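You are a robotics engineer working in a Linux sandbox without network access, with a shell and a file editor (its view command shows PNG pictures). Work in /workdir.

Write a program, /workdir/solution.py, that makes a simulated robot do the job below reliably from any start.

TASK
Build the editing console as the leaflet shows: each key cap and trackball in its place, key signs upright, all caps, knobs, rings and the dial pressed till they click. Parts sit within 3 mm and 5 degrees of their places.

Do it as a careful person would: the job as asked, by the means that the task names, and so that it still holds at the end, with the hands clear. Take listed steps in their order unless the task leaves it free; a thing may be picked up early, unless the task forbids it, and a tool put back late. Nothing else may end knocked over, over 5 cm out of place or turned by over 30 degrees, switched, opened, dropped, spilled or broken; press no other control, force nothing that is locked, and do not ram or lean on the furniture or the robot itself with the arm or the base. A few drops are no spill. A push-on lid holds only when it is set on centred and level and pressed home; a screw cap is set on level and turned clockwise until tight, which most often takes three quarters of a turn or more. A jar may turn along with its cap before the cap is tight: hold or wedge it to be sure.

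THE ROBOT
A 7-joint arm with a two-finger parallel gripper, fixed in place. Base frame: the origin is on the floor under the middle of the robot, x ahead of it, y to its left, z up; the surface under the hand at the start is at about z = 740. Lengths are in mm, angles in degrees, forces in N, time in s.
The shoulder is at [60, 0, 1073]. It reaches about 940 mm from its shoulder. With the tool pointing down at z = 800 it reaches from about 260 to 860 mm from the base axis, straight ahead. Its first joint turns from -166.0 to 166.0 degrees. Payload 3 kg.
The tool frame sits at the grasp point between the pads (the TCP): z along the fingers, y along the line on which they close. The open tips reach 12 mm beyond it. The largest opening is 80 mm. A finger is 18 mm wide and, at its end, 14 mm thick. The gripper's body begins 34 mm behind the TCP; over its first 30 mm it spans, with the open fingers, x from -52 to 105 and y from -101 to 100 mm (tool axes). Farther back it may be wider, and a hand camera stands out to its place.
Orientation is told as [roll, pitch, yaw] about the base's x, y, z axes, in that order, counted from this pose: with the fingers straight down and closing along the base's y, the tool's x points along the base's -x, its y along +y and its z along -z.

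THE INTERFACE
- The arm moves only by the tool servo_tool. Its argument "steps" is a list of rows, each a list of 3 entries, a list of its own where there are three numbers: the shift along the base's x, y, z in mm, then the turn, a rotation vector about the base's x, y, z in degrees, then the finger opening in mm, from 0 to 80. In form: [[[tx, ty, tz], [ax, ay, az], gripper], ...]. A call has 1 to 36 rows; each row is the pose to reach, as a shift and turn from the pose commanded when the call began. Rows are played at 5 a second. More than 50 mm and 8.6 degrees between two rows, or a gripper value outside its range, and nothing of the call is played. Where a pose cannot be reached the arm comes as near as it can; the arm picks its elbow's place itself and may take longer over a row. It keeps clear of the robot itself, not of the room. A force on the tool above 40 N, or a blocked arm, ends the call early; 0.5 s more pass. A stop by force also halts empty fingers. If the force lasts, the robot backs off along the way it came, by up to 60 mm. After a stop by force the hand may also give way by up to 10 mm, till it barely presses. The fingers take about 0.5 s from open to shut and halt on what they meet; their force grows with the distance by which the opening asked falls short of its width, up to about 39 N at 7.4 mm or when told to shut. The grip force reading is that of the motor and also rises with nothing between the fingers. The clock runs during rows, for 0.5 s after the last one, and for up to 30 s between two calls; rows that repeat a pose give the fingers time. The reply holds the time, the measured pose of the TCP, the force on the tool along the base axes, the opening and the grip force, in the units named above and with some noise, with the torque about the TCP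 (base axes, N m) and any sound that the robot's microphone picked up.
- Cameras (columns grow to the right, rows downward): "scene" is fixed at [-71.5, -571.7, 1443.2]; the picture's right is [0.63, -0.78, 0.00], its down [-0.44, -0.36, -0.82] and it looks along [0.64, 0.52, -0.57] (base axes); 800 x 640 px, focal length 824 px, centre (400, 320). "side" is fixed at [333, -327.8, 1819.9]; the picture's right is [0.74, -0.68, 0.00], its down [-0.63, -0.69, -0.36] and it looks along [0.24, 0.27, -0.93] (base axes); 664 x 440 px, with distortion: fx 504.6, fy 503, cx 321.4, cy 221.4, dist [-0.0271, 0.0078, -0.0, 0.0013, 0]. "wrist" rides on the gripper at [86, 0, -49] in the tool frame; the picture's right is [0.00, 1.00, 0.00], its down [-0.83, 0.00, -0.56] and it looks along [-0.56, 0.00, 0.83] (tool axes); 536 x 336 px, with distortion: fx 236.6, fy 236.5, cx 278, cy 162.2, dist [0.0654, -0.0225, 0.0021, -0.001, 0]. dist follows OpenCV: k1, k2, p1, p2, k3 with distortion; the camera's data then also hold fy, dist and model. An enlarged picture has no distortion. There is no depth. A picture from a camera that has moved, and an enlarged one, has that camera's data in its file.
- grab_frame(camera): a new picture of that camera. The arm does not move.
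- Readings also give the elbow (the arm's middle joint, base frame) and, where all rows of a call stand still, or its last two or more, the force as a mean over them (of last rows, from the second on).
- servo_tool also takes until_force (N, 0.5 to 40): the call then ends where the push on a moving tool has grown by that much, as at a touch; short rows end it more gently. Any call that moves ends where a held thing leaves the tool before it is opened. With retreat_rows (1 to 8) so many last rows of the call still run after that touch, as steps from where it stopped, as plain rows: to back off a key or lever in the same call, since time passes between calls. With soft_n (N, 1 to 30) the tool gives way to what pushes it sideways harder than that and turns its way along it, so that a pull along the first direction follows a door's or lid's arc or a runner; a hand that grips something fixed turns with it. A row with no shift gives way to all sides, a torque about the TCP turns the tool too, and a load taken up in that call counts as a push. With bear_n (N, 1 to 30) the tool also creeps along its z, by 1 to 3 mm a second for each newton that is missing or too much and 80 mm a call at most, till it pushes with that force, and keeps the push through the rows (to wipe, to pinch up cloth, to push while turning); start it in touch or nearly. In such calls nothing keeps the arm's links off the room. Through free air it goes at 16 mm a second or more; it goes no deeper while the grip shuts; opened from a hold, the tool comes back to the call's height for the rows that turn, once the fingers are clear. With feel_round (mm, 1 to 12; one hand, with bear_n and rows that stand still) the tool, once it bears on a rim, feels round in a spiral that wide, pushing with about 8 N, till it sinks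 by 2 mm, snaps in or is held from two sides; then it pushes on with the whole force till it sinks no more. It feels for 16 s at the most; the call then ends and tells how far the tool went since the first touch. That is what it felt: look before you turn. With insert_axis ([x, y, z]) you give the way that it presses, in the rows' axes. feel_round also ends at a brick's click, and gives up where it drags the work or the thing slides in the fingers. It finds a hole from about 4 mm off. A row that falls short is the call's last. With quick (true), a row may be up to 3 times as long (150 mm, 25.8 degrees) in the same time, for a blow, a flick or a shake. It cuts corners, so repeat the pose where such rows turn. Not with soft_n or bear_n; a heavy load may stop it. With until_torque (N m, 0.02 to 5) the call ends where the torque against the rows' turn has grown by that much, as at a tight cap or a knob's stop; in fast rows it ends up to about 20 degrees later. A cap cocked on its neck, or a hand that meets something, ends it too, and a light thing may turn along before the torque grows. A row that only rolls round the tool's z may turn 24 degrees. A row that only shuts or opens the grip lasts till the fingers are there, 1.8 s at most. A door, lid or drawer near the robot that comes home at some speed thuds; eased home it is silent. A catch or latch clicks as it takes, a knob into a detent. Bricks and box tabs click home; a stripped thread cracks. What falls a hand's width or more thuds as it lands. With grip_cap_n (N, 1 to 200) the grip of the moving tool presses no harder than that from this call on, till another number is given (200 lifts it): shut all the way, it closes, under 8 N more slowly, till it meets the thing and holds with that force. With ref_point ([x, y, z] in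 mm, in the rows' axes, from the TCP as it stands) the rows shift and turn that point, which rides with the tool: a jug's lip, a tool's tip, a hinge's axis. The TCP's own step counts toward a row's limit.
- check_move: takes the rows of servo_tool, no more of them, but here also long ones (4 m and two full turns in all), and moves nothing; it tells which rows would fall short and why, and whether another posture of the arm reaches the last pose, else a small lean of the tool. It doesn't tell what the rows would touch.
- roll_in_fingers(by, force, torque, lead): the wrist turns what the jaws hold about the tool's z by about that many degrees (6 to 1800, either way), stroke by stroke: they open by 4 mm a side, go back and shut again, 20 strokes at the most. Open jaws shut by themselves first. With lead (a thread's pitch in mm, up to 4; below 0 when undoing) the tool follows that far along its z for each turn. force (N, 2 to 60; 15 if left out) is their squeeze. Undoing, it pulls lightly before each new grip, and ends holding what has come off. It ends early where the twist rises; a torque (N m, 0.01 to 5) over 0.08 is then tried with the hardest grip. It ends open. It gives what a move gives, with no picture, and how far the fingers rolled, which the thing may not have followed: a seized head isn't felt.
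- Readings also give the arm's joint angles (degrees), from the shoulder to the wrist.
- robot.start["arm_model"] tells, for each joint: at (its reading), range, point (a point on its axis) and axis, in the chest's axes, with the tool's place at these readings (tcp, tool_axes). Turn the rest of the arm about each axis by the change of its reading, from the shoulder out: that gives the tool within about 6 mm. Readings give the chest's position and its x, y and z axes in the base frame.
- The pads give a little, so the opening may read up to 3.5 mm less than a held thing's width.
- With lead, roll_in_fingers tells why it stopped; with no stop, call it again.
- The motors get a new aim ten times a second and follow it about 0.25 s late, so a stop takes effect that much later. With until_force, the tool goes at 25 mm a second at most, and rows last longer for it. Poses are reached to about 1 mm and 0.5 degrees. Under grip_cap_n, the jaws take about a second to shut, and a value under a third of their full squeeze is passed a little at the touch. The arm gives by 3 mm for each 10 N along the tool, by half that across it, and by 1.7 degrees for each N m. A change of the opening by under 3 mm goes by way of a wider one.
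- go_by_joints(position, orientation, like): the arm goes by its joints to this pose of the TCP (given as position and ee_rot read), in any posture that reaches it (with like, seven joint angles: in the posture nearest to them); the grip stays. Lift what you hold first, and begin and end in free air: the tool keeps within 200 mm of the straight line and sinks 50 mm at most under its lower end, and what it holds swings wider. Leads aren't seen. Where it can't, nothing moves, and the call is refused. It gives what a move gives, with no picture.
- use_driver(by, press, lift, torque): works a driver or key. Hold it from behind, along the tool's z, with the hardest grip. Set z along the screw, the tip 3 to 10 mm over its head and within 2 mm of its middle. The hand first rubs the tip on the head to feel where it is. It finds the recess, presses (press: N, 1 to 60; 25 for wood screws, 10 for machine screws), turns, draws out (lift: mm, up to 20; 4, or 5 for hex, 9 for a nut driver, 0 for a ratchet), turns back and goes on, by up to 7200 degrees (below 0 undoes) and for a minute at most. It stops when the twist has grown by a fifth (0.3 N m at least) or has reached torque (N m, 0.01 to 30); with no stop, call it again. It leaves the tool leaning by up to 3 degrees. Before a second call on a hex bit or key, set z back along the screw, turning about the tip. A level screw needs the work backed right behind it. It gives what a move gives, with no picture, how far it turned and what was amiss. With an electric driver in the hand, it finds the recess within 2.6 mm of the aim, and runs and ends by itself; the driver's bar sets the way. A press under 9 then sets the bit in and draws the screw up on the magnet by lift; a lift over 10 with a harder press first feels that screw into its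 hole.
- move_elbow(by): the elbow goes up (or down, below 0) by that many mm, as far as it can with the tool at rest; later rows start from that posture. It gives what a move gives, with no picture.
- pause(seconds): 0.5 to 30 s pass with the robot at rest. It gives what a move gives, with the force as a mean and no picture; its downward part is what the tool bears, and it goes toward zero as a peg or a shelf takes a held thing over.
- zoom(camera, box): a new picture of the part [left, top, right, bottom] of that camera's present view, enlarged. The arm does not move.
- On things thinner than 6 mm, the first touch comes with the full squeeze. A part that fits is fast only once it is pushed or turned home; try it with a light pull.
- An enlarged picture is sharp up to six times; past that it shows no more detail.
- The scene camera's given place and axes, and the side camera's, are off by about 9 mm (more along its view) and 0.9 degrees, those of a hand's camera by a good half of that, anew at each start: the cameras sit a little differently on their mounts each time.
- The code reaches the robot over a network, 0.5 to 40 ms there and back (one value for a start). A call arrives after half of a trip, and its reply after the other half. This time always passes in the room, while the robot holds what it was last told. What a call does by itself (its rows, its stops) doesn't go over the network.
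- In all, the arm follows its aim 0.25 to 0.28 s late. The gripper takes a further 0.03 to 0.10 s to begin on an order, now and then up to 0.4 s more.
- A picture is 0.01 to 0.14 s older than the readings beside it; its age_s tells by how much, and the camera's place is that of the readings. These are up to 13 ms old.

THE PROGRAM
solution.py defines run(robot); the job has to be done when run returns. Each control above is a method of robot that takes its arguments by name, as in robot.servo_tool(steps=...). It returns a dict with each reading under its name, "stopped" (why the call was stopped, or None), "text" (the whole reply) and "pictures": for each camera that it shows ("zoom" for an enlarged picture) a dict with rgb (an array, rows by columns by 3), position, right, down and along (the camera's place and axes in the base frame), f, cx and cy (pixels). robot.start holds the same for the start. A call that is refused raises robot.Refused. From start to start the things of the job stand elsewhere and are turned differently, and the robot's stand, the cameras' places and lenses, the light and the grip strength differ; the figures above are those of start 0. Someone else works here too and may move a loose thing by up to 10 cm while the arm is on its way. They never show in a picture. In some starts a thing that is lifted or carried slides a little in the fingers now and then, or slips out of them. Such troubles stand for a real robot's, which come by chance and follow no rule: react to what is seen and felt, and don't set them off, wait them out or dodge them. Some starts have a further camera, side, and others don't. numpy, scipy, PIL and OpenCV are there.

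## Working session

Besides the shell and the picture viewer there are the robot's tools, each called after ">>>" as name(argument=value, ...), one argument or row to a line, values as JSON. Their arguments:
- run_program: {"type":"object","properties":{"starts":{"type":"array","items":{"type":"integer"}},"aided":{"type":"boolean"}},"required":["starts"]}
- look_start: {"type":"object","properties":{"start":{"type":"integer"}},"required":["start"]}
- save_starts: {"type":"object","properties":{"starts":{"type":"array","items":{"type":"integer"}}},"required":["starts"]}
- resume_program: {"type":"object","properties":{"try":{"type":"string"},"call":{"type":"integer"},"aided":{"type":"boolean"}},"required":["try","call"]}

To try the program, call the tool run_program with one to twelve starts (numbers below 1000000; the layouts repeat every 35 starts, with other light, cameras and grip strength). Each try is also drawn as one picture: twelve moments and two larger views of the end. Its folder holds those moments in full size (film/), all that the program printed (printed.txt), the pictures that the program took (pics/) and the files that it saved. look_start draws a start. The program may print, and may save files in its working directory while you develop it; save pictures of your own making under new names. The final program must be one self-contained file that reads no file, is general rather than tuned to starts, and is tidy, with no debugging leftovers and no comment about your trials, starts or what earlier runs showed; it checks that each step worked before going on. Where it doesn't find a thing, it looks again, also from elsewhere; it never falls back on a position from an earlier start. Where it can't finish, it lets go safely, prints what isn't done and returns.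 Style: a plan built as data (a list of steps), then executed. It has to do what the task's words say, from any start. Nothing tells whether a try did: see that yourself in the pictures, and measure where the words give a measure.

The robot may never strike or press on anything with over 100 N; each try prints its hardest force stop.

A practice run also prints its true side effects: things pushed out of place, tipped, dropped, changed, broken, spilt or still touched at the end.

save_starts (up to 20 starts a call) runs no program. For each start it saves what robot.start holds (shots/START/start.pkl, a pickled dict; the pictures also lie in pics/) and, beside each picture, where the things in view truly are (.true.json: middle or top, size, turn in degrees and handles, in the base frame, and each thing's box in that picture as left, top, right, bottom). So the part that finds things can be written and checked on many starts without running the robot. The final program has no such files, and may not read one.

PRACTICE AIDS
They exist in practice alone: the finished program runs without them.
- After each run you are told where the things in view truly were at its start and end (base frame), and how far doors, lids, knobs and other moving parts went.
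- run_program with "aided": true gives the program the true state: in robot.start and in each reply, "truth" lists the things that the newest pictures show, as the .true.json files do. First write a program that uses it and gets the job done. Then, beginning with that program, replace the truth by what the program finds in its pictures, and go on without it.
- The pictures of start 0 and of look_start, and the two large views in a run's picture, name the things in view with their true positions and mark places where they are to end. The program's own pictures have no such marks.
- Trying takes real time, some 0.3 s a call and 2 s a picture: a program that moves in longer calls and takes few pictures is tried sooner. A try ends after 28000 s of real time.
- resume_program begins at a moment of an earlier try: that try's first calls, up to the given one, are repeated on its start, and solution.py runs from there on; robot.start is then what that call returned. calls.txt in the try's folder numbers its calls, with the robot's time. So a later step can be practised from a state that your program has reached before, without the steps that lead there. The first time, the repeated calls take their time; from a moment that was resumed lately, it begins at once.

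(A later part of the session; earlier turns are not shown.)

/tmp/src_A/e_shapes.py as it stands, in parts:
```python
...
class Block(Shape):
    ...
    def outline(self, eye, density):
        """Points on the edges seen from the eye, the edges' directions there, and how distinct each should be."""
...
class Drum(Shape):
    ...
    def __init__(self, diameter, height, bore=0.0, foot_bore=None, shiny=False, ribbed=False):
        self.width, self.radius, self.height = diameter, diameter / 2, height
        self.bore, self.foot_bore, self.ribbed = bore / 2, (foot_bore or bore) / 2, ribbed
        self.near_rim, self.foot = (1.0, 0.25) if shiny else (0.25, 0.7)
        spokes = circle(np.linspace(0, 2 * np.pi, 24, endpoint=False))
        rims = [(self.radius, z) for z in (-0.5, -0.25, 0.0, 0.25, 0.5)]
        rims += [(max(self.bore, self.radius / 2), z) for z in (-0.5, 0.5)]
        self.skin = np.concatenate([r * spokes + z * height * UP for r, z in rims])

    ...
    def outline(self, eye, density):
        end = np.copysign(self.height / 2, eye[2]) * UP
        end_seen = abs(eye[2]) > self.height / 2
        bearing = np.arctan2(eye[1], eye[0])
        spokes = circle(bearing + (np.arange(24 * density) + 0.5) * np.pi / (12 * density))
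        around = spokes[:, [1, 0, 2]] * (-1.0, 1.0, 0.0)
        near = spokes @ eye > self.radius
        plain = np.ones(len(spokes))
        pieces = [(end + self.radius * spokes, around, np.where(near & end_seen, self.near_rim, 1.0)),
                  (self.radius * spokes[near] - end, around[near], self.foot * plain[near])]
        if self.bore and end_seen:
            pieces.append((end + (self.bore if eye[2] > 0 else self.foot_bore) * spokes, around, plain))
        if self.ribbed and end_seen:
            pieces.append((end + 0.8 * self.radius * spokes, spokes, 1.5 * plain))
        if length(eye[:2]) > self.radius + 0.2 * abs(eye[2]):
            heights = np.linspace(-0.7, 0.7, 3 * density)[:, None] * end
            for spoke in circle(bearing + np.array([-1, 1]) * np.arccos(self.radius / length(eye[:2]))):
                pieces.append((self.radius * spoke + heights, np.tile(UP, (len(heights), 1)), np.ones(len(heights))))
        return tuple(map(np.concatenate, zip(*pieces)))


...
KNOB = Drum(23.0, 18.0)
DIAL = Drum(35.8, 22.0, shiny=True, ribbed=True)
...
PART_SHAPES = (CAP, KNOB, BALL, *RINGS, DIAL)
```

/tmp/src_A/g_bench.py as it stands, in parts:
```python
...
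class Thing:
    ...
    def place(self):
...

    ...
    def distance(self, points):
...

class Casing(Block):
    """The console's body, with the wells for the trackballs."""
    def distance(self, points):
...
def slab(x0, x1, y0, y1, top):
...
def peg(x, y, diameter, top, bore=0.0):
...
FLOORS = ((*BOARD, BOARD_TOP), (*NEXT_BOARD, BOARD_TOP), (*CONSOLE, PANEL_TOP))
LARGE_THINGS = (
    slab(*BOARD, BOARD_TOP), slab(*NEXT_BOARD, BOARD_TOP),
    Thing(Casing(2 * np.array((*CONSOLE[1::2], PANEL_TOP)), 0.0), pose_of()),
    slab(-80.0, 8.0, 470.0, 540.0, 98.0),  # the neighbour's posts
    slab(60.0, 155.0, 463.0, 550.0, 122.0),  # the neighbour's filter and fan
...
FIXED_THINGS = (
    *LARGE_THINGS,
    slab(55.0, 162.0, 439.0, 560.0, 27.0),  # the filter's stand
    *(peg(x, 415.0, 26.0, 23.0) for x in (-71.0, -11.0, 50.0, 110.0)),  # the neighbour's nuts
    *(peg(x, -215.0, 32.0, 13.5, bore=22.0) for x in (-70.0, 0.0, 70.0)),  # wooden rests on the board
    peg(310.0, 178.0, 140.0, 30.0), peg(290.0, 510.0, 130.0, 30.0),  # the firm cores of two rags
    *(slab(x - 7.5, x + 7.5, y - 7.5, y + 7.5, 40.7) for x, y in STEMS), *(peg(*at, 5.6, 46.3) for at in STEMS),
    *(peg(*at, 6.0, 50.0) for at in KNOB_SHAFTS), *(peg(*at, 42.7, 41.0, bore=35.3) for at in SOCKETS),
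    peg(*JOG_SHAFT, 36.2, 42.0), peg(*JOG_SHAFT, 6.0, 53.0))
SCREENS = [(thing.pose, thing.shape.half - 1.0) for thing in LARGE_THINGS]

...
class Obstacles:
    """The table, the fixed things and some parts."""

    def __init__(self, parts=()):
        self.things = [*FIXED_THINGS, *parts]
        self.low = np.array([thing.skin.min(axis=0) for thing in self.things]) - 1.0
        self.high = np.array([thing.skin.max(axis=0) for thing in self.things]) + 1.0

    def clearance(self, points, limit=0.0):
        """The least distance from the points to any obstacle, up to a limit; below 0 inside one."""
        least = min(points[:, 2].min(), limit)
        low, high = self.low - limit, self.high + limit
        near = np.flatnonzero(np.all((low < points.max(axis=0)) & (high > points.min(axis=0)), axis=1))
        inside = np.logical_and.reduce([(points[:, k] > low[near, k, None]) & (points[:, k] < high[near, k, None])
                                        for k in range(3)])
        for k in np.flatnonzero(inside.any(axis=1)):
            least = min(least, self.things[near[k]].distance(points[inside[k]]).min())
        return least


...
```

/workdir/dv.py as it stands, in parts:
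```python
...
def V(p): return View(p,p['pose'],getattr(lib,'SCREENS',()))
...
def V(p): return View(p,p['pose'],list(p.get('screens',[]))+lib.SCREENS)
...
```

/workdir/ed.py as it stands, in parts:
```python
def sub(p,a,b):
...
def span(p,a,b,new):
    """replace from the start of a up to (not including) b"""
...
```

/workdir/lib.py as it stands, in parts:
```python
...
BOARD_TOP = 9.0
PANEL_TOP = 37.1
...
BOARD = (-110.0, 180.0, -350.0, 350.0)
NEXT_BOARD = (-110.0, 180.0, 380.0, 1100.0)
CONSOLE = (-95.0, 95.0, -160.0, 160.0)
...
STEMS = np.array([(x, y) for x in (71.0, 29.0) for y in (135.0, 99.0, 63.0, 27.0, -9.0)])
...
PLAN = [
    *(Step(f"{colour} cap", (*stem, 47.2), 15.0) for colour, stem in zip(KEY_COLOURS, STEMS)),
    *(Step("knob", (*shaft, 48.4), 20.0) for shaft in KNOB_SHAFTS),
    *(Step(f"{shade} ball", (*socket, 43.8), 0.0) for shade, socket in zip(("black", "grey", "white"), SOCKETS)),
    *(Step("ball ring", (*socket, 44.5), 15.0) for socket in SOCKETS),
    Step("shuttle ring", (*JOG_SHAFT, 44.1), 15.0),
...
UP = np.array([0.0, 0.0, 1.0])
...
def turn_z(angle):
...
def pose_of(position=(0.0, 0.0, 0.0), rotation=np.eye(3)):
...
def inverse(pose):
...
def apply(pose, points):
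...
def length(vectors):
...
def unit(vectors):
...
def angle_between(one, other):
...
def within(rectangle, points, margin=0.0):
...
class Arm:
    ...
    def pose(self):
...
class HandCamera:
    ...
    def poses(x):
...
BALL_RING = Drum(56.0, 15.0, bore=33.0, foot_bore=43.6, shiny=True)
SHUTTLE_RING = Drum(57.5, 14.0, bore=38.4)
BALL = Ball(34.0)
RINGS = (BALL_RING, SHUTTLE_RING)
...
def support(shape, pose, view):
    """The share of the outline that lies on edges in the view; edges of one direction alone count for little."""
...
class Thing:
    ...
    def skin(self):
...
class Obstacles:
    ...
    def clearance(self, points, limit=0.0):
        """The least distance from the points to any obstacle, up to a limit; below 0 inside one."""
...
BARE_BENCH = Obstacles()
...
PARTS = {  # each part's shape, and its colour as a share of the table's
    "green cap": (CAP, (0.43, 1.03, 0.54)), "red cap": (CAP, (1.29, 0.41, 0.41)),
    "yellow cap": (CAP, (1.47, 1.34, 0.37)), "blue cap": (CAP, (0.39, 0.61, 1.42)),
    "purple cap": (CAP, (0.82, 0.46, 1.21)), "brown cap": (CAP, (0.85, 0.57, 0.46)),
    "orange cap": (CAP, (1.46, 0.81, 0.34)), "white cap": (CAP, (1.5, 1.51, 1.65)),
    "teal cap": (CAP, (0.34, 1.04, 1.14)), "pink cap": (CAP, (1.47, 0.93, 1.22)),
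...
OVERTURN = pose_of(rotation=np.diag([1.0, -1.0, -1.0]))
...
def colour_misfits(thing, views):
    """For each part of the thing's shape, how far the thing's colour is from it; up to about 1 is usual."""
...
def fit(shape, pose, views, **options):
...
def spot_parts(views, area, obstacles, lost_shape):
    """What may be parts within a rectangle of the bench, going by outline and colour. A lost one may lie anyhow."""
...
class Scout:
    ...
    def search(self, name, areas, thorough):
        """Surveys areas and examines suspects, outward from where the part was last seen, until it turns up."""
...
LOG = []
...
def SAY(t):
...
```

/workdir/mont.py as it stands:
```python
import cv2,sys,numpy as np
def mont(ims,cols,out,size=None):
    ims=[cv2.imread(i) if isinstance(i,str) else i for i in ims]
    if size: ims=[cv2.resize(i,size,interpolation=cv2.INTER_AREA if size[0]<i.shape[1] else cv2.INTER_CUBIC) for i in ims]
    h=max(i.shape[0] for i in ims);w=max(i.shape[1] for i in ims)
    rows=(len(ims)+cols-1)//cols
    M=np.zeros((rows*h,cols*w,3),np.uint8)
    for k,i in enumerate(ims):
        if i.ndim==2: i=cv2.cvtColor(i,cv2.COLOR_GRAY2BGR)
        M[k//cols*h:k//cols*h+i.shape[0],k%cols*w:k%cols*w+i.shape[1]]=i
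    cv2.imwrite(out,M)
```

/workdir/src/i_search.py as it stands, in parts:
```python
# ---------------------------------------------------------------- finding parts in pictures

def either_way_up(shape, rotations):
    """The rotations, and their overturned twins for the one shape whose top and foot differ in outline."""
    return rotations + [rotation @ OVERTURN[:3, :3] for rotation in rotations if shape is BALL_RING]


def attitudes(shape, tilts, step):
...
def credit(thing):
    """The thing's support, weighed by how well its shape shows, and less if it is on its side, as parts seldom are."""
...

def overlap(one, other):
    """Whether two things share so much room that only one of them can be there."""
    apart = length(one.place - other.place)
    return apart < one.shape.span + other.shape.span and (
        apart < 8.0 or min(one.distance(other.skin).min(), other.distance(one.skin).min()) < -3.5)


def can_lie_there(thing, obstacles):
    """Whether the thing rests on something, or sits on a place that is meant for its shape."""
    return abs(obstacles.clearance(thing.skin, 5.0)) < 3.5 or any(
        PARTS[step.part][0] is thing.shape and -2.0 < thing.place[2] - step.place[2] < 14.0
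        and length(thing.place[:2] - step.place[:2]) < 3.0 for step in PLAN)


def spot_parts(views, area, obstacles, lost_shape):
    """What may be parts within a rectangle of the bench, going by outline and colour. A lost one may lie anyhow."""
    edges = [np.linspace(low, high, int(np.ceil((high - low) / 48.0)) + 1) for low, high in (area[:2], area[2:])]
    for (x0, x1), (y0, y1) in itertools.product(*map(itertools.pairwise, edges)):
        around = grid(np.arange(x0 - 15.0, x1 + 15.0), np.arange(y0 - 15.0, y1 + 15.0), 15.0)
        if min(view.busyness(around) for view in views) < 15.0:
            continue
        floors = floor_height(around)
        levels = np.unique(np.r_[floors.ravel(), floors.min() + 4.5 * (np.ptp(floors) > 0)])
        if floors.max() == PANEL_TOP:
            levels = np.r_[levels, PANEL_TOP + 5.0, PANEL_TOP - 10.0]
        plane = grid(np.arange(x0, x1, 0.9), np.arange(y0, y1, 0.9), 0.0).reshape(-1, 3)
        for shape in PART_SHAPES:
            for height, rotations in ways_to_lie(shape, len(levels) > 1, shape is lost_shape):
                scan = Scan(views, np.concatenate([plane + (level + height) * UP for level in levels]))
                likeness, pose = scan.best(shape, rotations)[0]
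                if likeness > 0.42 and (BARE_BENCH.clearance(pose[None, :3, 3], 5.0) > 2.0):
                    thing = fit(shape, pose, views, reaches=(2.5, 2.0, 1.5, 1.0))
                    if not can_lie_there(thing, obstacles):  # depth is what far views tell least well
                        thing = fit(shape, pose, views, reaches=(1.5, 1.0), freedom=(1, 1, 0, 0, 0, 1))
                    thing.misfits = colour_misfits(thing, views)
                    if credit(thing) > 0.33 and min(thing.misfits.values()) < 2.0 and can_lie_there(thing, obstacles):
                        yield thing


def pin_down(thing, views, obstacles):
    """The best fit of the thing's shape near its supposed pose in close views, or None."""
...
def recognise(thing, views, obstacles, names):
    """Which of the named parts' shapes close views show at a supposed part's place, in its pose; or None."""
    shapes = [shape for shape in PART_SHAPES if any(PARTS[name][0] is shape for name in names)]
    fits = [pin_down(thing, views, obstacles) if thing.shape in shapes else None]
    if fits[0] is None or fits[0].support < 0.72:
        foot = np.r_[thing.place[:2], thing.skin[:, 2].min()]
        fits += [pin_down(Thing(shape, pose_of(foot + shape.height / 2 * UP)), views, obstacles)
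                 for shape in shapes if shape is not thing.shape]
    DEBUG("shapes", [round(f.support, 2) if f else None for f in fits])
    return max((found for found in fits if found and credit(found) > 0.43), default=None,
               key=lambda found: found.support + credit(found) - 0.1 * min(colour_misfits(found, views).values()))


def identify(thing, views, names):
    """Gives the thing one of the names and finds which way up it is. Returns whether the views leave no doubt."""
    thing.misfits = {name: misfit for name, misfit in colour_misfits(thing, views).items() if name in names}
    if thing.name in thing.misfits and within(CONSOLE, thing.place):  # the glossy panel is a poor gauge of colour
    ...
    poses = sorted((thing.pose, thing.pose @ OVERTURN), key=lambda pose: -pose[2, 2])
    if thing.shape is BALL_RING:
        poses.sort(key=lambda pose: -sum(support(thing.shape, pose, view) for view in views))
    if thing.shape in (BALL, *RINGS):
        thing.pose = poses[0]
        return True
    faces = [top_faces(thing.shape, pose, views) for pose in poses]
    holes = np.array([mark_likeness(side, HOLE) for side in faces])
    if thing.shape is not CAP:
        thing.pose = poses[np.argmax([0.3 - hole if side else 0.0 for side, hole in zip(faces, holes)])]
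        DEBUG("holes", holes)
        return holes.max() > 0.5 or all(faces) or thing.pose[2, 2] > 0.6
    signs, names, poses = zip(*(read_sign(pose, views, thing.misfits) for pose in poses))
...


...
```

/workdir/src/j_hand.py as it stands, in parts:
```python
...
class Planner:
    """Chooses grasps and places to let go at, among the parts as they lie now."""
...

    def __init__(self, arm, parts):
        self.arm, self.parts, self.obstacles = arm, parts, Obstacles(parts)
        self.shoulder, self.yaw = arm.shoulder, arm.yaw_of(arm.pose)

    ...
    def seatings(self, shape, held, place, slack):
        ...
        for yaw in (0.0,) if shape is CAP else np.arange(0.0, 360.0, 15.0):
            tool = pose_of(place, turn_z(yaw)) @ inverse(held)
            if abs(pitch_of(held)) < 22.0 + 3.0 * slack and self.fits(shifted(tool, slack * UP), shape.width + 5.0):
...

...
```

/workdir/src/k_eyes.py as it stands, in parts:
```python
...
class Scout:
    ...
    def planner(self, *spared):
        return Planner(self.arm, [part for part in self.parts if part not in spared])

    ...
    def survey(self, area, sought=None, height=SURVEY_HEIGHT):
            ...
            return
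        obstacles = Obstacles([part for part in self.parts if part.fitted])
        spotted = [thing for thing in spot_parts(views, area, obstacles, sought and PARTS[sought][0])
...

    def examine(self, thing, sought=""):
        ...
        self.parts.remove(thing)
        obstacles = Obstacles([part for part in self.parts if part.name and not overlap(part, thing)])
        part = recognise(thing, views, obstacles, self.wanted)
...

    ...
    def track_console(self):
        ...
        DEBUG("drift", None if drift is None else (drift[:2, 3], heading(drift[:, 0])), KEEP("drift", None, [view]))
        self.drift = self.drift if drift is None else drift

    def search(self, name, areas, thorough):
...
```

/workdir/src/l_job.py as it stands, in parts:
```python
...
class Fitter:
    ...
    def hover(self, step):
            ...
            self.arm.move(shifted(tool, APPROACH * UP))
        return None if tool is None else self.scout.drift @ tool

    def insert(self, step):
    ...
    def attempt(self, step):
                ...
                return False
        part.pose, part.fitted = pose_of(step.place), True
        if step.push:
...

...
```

View /workdir/v/k.png

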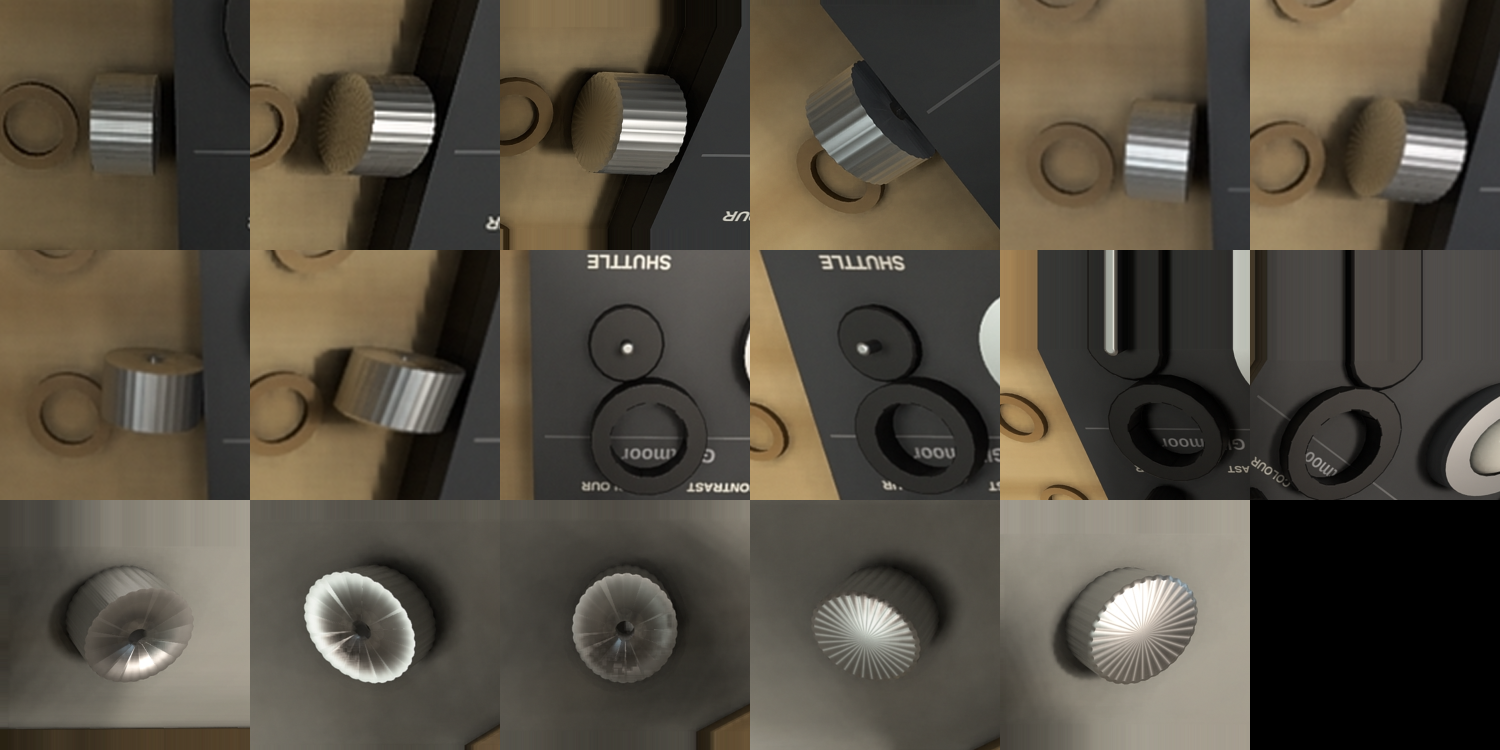

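```bash
cd /workdir && python3 - <<'E'
from dv import *
K=pickle.load(open('runs/034_start78/kept.pkl','rb'))
vs=[V(p) for p in K[188][3]]; cs=[V(p) for p in K[189][3]]
best=max((fit(SHUTTLE_RING,pose_of((x,y,44)),vs+cs) for x in range(-8,10,3) for y in range(-112,-95,3)),key=lambda t:t.support)
print(SAY(best),[support(SHUTTLE_RING,best.pose,v) for v in vs+cs],colour_misfits(best,vs),BARE_BENCH.clearance(best.skin,5))
t=fit(SHUTTLE_RING,best.pose,vs,reaches=(2.5,2,1.5,1)); print(SAY(t),BARE_BENCH.clearance(t.skin,5))
print([SAY(t) for t in spot_parts(vs,(-22.5,23.75,-140,-93.3),BARE_BENCH,SHUTTLE_RING)])
print([l[:120] for l in open('runs/034_start78/log.txt') if '] drift' in l][-3:])
E
```

```text
<? [ -7.8 -99.9  43.7] tilt 0 yaw 0 s=0.71 c=0.0> [0.7029651990584611, 0.6708181056414817, 0.7278563190716104, 0.7425318854124288] {'shuttle ring': np.float64(0.44206008702974103)} -4.0522074565151005
<? [ -8.  -99.6  44.2] tilt 1 yaw -0 s=0.71 c=0.0> -3.932997828136772
['<knob? [-14.6 -99.6  51.3] tilt 29 yaw 135 s=0.33 c=1.4>', '<shuttle ring? [ -9.6 -99.7  48.1] tilt 0 yaw 0 s=0.35 c=0.4>']
['[215] drift (array([0.16, 0.3 ]), np.float64(-0.10653578798433012)) #48\n', '[517] drift (array([-3.48,  1.32]), np.float64(-0.8919674365783281)) #120\n', '[763] drift (array([-3.07,  1.13]), np.float64(-0.8940465030900676)) #179\n']
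```

```bash
cd /workdir && python3 - <<'E'
from ed import *
# obstacles that follow the console
sub('g_bench.py','''LARGE_THINGS = (
    slab(*BOARD, BOARD_TOP), slab(*NEXT_BOARD, BOARD_TOP),
    Thing(Casing(2 * np.array((*CONSOLE[1::2], PANEL_TOP)), 0.0), pose_of()),
''','''CASING = Thing(Casing(2 * np.array((*CONSOLE[1::2], PANEL_TOP)), 0.0), pose_of())
LARGE_THINGS = (
    slab(*BOARD, BOARD_TOP), slab(*NEXT_BOARD, BOARD_TOP),
''')
sub('g_bench.py','''130.0, 30.0),  # the firm cores of two rags
    *(slab(''','''130.0, 30.0))  # the firm cores of two rags
CONSOLE_THINGS = (
    CASING, *(slab(''')
sub('g_bench.py','''for x, y in STEMS), *(peg(*at, 5.6, 46.3) for at in STEMS),
''','''for x, y in STEMS),
    *(peg(*at, 5.6, 46.3) for at in STEMS),
''')
sub('g_bench.py','for thing in LARGE_THINGS]','for thing in (CASING, *LARGE_THINGS)]')
sub('g_bench.py','''    """The table, the fixed things and some parts."""

    def __init__(self, parts=()):
        self.things = [*FIXED_THINGS, *parts]
''','''    """The table, the fixed things, some parts, and the console, which may have slid a little."""

    def __init__(self, parts=(), drift=np.eye(4)):
        self.drift = drift
        self.things = [*FIXED_THINGS, *(Thing(thing.shape, drift @ thing.pose) for thing in CONSOLE_THINGS), *parts]
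''')
sub('j_hand.py','''    def __init__(self, arm, parts):
        self.arm, self.parts, self.obstacles = arm, parts, Obstacles(parts)''','''    def __init__(self, arm, obstacles):
        self.arm, self.obstacles = arm, obstacles''')
sub('j_hand.py','tool = pose_of(place, turn_z(yaw)) @ inverse(held)','tool = self.obstacles.drift @ pose_of(place, turn_z(yaw)) @ inverse(held)')
sub('k_eyes.py','Planner(self.arm, [part for part in self.parts if part not in spared])','Planner(self.arm, Obstacles([part for part in self.parts if part not in spared], self.drift))')
sub('k_eyes.py','Obstacles([part for part in self.parts if part.fitted])','Obstacles([part for part in self.parts if part.fitted], self.drift)')
sub('k_eyes.py','if part.name and not overlap(part, thing)])','if part.name and not overlap(part, thing)], self.drift)')
sub('k_eyes.py','''        self.drift = self.drift if drift is None else drift
''','''        if drift is not None:
            for part in self.parts:
                if within(CONSOLE, part.place):
                    part.pose = drift @ inverse(self.drift) @ part.pose
            self.drift = drift
''')
sub('l_job.py','        return None if tool is None else self.scout.drift @ tool\n','        return tool\n')
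sub('l_job.py','part.pose, part.fitted = pose_of(step.place), True','part.pose, part.fitted = scout.drift @ pose_of(step.place), True')
span('i_search.py','def overlap(one, other):','def spot_parts(','''def overlap(one, other):
    """Whether two things share so much room that only one of them can be there. A ring fits round a fitted ball."""
    if {one.shape, other.shape} == {BALL, BALL_RING} and (one if one.shape is BALL else other).fitted:
        return False
    apart = length(one.place - other.place)
    return apart < one.shape.span + other.shape.span and (
        apart < 8.0 or min(one.distance(other.skin).min(), other.distance(one.skin).min()) < -3.5)


def on_a_place(shape, pose, obstacles):
    """Whether the pose is on or just over a place that is meant for the shape."""
    middle = apply(inverse(obstacles.drift), pose[:3, 3])
    return any(PARTS[step.part][0] is shape and -2.5 < middle[2] - step.place[2] < 14.0
               and length(middle[:2] - step.place[:2]) < 3.0 for step in PLAN)


def can_lie_there(thing, obstacles):
    return abs(obstacles.clearance(thing.skin, 5.0)) < 3.5 or on_a_place(thing.shape, thing.pose, obstacles)


''')
sub('i_search.py','''                if likeness > 0.42 and (BARE_BENCH.clearance(pose[None, :3, 3], 5.0) > 2.0):''','''                if likeness > 0.42 and (shape in RINGS or BARE_BENCH.clearance(pose[None, :3, 3], 5.0) > 2.0
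                                        or on_a_place(shape, pose, obstacles)):''')
E
grep -n "def spot_parts" -B6 src/i_search.py | head -20; grep -n "self.parts" src/j_hand.py; cat ed.py; python3 build.py
```

```text
63-
64-
65-def can_lie_there(thing, obstacles):
66-    return abs(obstacles.clearance(thing.skin, 5.0)) < 3.5 or on_a_place(thing.shape, thing.pose, obstacles)
67-
68-
69:def spot_parts(views, area, obstacles, lost_shape):
def sub(p,a,b):
    p='/workdir/src/'+p if '/' not in p and p[1]=='_' and p[0]!='t' else p
    s=open(p).read(); assert s.count(a)>=1,(p,a); open(p,'w').write(s.replace(a,b))
def span(p,a,b,new):
    """replace from the start of a up to (not including) b"""
    p='/workdir/src/'+p; s=open(p).read(); i=s.index(a); j=s.index(b,i) if b else len(s); open(p,'w').write(s[:i]+new+s[j:])
```

```bash
cd /workdir && python3 - <<'E'
from ed import *
sub('e_shapes.py','''        if self.ribbed and end_seen:
            pieces.append((end + 0.8 * self.radius * spokes, spokes, 1.5 * plain))
''','''        if self.ribbed and unit(eye)[2] > 0.45:
            pieces.append((end + 0.8 * self.radius * spokes, spokes, 1.5 * plain))
        elif self.ribbed:
            facing = spokes[spokes @ unit(eye) > 0.55]
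            for z in (-0.25, 0.25):
                pieces.append((self.radius * facing + z * self.height * UP, 0.0 * facing + UP, np.ones(len(facing))))
''')
sub('i_search.py','''for the one shape whose top and foot differ in outline."""
    return rotations + [rotation @ OVERTURN[:3, :3] for rotation in rotations if shape is BALL_RING]''','''for the shapes whose top and foot differ in outline."""
    return rotations + [rotation @ OVERTURN[:3, :3] for rotation in rotations if shape in (BALL_RING, DIAL)]''')
E
python3 build.py; python3 - <<'E'
from dv import *
def KK(r): return pickle.load(open(f'runs/034_start{r}/kept.pkl','rb'))
for r,i,area in ((79,344,(-60,36,-236,-140)),(80,297,(-60,36,-236,-140)),(83,395,(-60,36,-236,-140))):
    K=KK(r); vs=[V(p) for p in K[i][3]]
    print(r,[SAY(t) for t in spot_parts(vs,area,BARE_BENCH,DIAL)])
for r,i in ((79,345),(78,267),(78,262)):
    K=KK(r); n,k,w,ps=K[i]; vs=[V(p) for p in ps]
    th=Thing(PART_SHAPES[w[0]],w[1]); t=pin_down(th,vs,BARE_BENCH); print(r,k,SAY(th),SAY(t),[round(support(t.shape,t.pose,v),2) for v in vs],[round(support(t.shape,t.pose@OVERTURN,v),2) for v in vs]); print(identify(t,vs,PARTS),SAY(t),t.pose[:3,2],LOG[-1])
E
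```

```text
79 ['<brown cap? [  -5.3 -213.9   17. ] tilt 6 yaw 7 s=0.33 c=1.4>', '<dial? [  -5.2 -177.1   24.8] tilt 161 yaw 180 s=0.34 c=1.2>', '<dial? [  -6.  -177.9   26.3] tilt 90 yaw 0 s=0.53 c=1.3>', '<dial? [  -9.4 -179.4   29.8] tilt 162 yaw -90 s=0.34 c=1.4>', '<dial? [  -6.4 -178.7   27.3] tilt 152 yaw -120 s=0.33 c=1.2>']
80 ['<dial? [ -10.9 -178.2   27.1] tilt 92 yaw -27 s=0.50 c=1.1>', '<dial? [  -9.7 -177.    23.2] tilt 164 yaw -180 s=0.34 c=1.4>', '<dial? [ -11.  -178.6   27.2] tilt 93 yaw -45 s=0.50 c=1.1>', '<dial? [  -9.9 -177.3   23.9] tilt 165 yaw -180 s=0.37 c=1.4>', '<dial? [ -10.7 -174.2   28.3] tilt 80 yaw 88 s=0.45 c=1.0>']
83 ['<dial? [ -15.8 -182.6   30. ] tilt 89 yaw -89 s=0.50 c=1.4>']
79 examine <? [  -6.  -178.    26.5] tilt 89 yaw 66 s=0.00 c=0.0> <? [  -6.1 -178.2   27. ] tilt 90 yaw 119 s=0.55 c=0.0> [0.49, 0.58] [0.62, 0.44]
True <dial [  -6.1 -178.2   27. ] tilt 90 yaw 119 s=0.55 c=1.7> [-0.05 -1.   -0.  ] [0] holes [0.71 0.01]
78 examine <? [-163.6   19.6   19.5] tilt 0 yaw -0 s=0.00 c=0.0> <? [-166.7   15.1   17. ] tilt 0 yaw 0 s=0.35 c=0.0> [0.36, 0.3] [0.37, 0.3]
True <white ball [-166.7   15.1   17. ] tilt 0 yaw 0 s=0.35 c=0.8> [-0.  0.  1.] [0] holes [0.71 0.01]
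78 examine <? [-180.6   15.9   11. ] tilt 0 yaw -1 s=0.00 c=0.0> <? [-180.9   15.    11.4] tilt 0 yaw -0 s=0.52 c=0.0> [0.45, 0.59] [0.27, 0.58]
True <dial [-180.9   15.    11.4] tilt 0 yaw -0 s=0.52 c=0.6> [-0.  0.  1.] [0] holes [-0.01  0.  ]
```

```bash
cd /workdir && cat > rg2.py <<'E'
from dv import *
import sys,multiprocessing as mp
def job(run):
    cv2.setNumThreads(1)
    K=pickle.load(open(run+'/kept.pkl','rb')); out=[]; seen=set()
    old={int(m[2]):m[1] for l in open(run+'/log.txt') if (m:=re.search(r'examine .* -> (.*) #(\d+)',l))}
    dr={int(m[4]):pose_of((float(m[1]),float(m[2]),0),turn_z(float(m[3]))) for l in open(run+'/log.txt') if (m:=re.search(r'drift \(array\(\[(.*),(.*)\]\), np.float64\((.*)\)\) #(\d+)',l))}
    drift=np.eye(4)
    for i,(n,k,w,ps) in enumerate(K):
        drift=dr.get(i,drift)
        if k!='examine': continue
        s=re.search(r's=([\d.]+)',old[i])
        if s and float(s[1])>=.62: continue
        key=(w[0],*np.round(w[1][:2,3]/25))
        if key in seen: continue
        seen.add(key)
        th=Thing(PART_SHAPES[w[0]],w[1]); vs=[V(p) for p in ps]; ob=Obstacles((),drift); foot=np.r_[th.place[:2],th.skin[:,2].min()]
        fits=[pin_down(th if sh is th.shape else Thing(sh,pose_of(foot+sh.height/2*UP)),vs,ob) for sh in PART_SHAPES]
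        out.append((run[5:],i,w[0],w[1],old[i],[f and (f.support,f.pose,min(colour_misfits(f,vs).values())) for f in fits]))
    return out
if __name__=='__main__':
    R=mp.Pool(2).map(job,sorted(sum((glob.glob(a) for a in sys.argv[1:]),[])),1); pickle.dump(sum(R,[]),open('/tmp/rg2.pkl','wb'))
E
time python3 rg2.py 'runs/034_*' 'runs/031_*'; python3 - <<'E'
from dv import *
R=pickle.load(open('/tmp/rg2.pkl','rb')); print(len(R)); N='cap knob ball ring shut dial'.split()
for run,i,s,pose,old,fits in R:
    c=sorted([(f[0],k,f) for k,f in enumerate(fits) if f and f[0]>.38],reverse=True,key=lambda e:e[0])
    if c: print(run[:3],run[9:],i,N[s],pose[:3,3].round().astype(int),'old',(re.search(r's=([\d.]+)',old) or [0,'-'])[1],' '.join(f'{N[k]}:{sup:.2f}/{angle_between(f[1][:3,2],UP):.0f}/c{f[2]:.1f}' for sup,k,f in c))
E
```

```text
107
031 70 185 dial [ 119 -404   10] old 0.56 dial:0.56/0/c0.7
031 71 83 ball [-48 -30  42] old - knob:0.40/32/c0.3
031 71 114 dial [ 158 -143   19] old 0.57 dial:0.57/0/c0.5
031 72 80 ball [ 157 -345   26] old 0.52 ball:0.52/0/c0.5 knob:0.48/33/c1.2 cap:0.42/59/c3.5
031 72 95 ball [-49 118  43] old - ball:0.41/0/c0.6
031 72 106 dial [ 139 -272   20] old 0.57 dial:0.57/0/c0.4
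031 72 112 ball [  84 -177   27] old 0.56 ball:0.56/0/c0.3 knob:0.49/64/c1.7 cap:0.44/77/c2.8 dial:0.40/180/c1.9
031 73 106 ball [-48 -29  42] old - ball:0.42/0/c0.8
031 73 134 cap [-100 -239   16] old - knob:0.47/97/c4.9 cap:0.44/81/c2.3
031 73 149 dial [  27 -385   11] old 0.61 dial:0.61/0/c0.7
031 74 83 knob [-51 -31  41] old 0.46 knob:0.46/38/c0.3
031 75 101 ring [ 173 -325   20] old 0.60 ball:0.60/0/c0.5 cap:0.41/55/c3.3 knob:0.41/54/c0.7
031 75 122 ball [-54  44  42] old - ball:0.40/0/c0.7
031 75 140 dial [-159 -251   11] old 0.58 dial:0.58/0/c0.7
034 77 48 knob [-51 -31  42] old - knob:0.39/32/c0.2
034 77 64 knob [-46  46  37] old - knob:0.40/29/c0.3
034 77 65 knob [-51 118  42] old 0.47 knob:0.47/26/c0.3
034 77 135 ring [-30  49  58] old - ring:0.89/29/c1.5
034 77 277 dial [-136 -371   11] old 0.55 dial:0.55/0/c0.7
034 77 344 dial [-162  -65   11] old 0.58 dial:0.58/0/c0.7
034 78 53 knob [-51 -31  42] old 0.44 knob:0.44/38/c0.3
034 78 189 shut [ -10 -100   48] old - shut:0.73/0/c0.4 ring:0.46/7/c1.6
034 78 262 dial [-181   16   11] old 0.52 dial:0.52/0/c0.6 cap:0.41/45/c1.1
034 78 267 ball [-164   20   20] old 0.40 dial:0.66/180/c0.8
034 79 26 cap [120 290  15] old 0.56 cap:0.56/5/c0.3
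034 79 67 knob [-50 -28  41] old - knob:0.43/35/c0.3
034 79 68 knob [-49  38  38] old - knob:0.40/28/c0.5
034 79 296 dial [ 127 -257   19] old 0.56 dial:0.56/0/c0.2
034 79 301 cap [-64 301  14] old 0.60 cap:0.60/0/c0.7
034 79 345 dial [  -6 -178   27] old - dial:0.55/90/c1.7
034 80 71 knob [-53  42  43] old 0.44 knob:0.44/33/c0.5
034 80 89 knob [-52 -30  42] old - knob:0.39/35/c0.3
034 80 106 ball [-49 -32  42] old - ball:0.41/0/c0.8
034 80 108 ball [-50  44  43] old - ball:0.43/0/c0.5 cap:0.41/89/c3.0
034 80 288 shut [ -48 -113   56] old 0.48 shut:0.48/0/c0.6
034 83 86 knob [-52 -30  42] old 0.43 knob:0.43/26/c0.3
034 83 105 knob [-52  42  44] old 0.48 knob:0.48/27/c0.3
034 83 111 knob [-52 119  41] old 0.44 knob:0.44/34/c0.3 ball:0.42/0/c0.4
034 83 122 knob [-49  36  43] old - knob:0.42/34/c0.3
034 83 142 ball [-169 -271   17] old 0.60 ball:0.60/0/c0.6 knob:0.46/44/c1.2 cap:0.44/17/c3.0
034 83 285 dial [ 117 -391   12] old 0.56 dial:0.56/0/c0.9
034 83 343 knob [-107   66   18] old 0.61 knob:0.61/0/c0.7
034 84 61 knob [-51 -31  42] old 0.44 knob:0.44/37/c0.3
034 84 92 knob [-50 121  40] old 0.44 knob:0.44/31/c0.3
034 84 305 dial [ 118 -286   20] old 0.60 dial:0.60/0/c0.4
034 84 310 dial [ -19 -145   54] old 0.54 dial:0.58/149/c1.1
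034 84 333 cap [  11 -173   33] old 0.55 dial:0.52/90/c1.2 cap:0.49/33/c1.5 knob:0.44/51/c4.5
034 84 336 dial [ -30 -269   27] old 0.59 dial:0.57/92/c1.4 cap:0.39/92/c1.4
real	1m50.996s
user	3m20.796s
sys	0m1.401s
```

```bash
cd /workdir && python3 - <<'E'
from ed import *
sub('e_shapes.py','rims += [(max(self.bore, self.radius / 2), z) for z in (-0.5, 0.5)]','rims += [(max(r, self.radius / 2), z) for r, z in ((self.foot_bore, -0.5), (self.bore, 0.5))]')
sub('i_search.py','''    return max((found for found in fits if found and credit(found) > 0.43), default=None,
''','''    return max((found for found in fits if found and found.support > LEAST_SUPPORT[found.shape]), default=None,
''')
sub('i_search.py','''# ---------------------------------------------------------------- finding parts in pictures

''','''# ---------------------------------------------------------------- finding parts in pictures

# What a part must show from close by; more for those that the shadows in an empty socket resemble.
LEAST_SUPPORT = dict.fromkeys(PART_SHAPES, 0.44) | {KNOB: 0.54, BALL: 0.48}


''')
sub('i_search.py','''    if thing.shape is BALL_RING:
        poses.sort(key=lambda pose: -sum(support(thing.shape, pose, view) for view in views))
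    if thing.shape in (BALL, *RINGS):
        thing.pose = poses[0]
        return True
''','''    supports = np.array([np.mean([support(thing.shape, pose, view) for view in views]) for pose in poses])
    if thing.shape in (BALL, *RINGS):
        thing.pose = poses[np.argmax(supports) if thing.shape is BALL_RING else 0]
        return True
''')
sub('i_search.py','''poses[np.argmax([0.3 - hole if side else 0.0 for side, hole in zip(faces, holes)])]''','''poses[np.argmax(supports + [0.3 - hole if side else 0.0 for side, hole in zip(faces, holes)])]''')
sub('i_search.py','return holes.max() > 0.5 or all(faces) or thing.pose[2, 2] > 0.6','return holes.max() > 0.5 or np.ptp(supports) > 0.15 or all(faces) or thing.pose[2, 2] > 0.6')
E
python3 build.py; f(){ grep -E '\] (DROP|is <|DONE|FAILED|aside|PRESSED|TROUBLE|touch|FELT|AGAIN|grasp)' runs/034_start$1/log.txt | awk -v a=$2 -v b=$3 '{n=substr($1,2)+0; if(n>a&&n<b)print}' | sed -e 's/np.float64//g; s/ yaw [-0-9]*//; s/ True [0-9] #/#/; s/is <//; s/  */ /g' | cut -c1-64; }; f 80 550 650; echo; f 79 830 900
```

```text
[553] DROP ball ring [-44.96 116.77 85.82]
[554] TROUBLE the D
[584] shuttle ring [ 140.9 -115. 16.1] tilt 0 s=0.81 c=1.8>#139
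[588] ball ring [-128.5 -226.8 12.9] tilt 11 s=0.92 c=0.9>#141
[589] grasp [0. 0. 8.] pitch -0.52 (array([ 0.14, -12. , 0. ]), 
[597] touch [-0.22 -0.58 14.85]
[598] FELT [-3.82 -1.18 15.25] stopped in row 2: the force on th
[599] aside [-180. 120. 0.] True ((-0.517325473096076), 0.0, (0.
[603] AGAIN ball ring
[609] ball ring [-179.1 119.6 7.5] tilt 0 s=0.83 c=0.6>#146
[610] grasp [0. 0. 8.] pitch 0.00 (array([0., 0., 0.]), (-0.0091
[620] touch [ 0.38 0.37 15. ]
[621] FELT [ 1.48 -1.03 14.7 ] None
[622] aside [-180. 120. 0.] True ((5.4832300943226954e-09), 0.0,
[626] AGAIN ball ring
[632] ball ring [-179.3 120.2 7.5] tilt 0 s=0.84 c=0.6>#151
[633] grasp [0. 0. 8.] pitch 0.00 (array([-0., 0., 0.]), (-0.058
[642] touch [ 0.9 -0.57 15.1 ]
[643] FELT [ 1.7 -0.37 14.8 ] None
[644] aside [-180. 120. 0.] True ((7.008928279619962e-09), 0.0, 
[648] AGAIN ball ring

[832] ball ring [-179.7 15.4 7.5] tilt 0 s=0.87 c=0.6>#177
[834] grasp [0. 0. 8.] pitch 6.00 (array([1.55, 5.8 , 0. ]), (-1
[845] touch [-0.7 -0.1 14.71]
[846] FELT [-5.5 -2.3 14.31] None
[848] aside [-180. 15. 0.] True ((6.000000027772341), 0.0, (0.0)
[852] AGAIN ball ring
[858] ball ring [-181.8 16.2 7.5] tilt 0 s=0.64 c=0.6>#182
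[860] grasp [0. 0. 8.] pitch 6.00 (array([2.04, 5.64, 0. ]), (-1
[869] touch [-0.44 -0.25 15.1 ]
[870] FELT [-0.54 1.95 14.7 ] None
[872] aside [-180. 15. 0.] True ((6.000000003396547), 0.0, (0.0)
[876] AGAIN ball ring
[882] ball ring [-181. 15.3 7.5] tilt 0 s=0.84 c=0.6>#187
[884] grasp [0. 0. 8.] pitch 6.00 (array([2.08, 5.63, 0. ]), (-2
[893] touch [ 0.09 0.51 14.9 ]
[894] FELT [-2.01 1.51 14.6 ] None
[896] aside [-180. 15. 0.] True ((6.0000000527561514), 0.0, (0.0
```

```bash
cd /workdir && python3 build.py t_drop2.py
```

```text
(no output)
```

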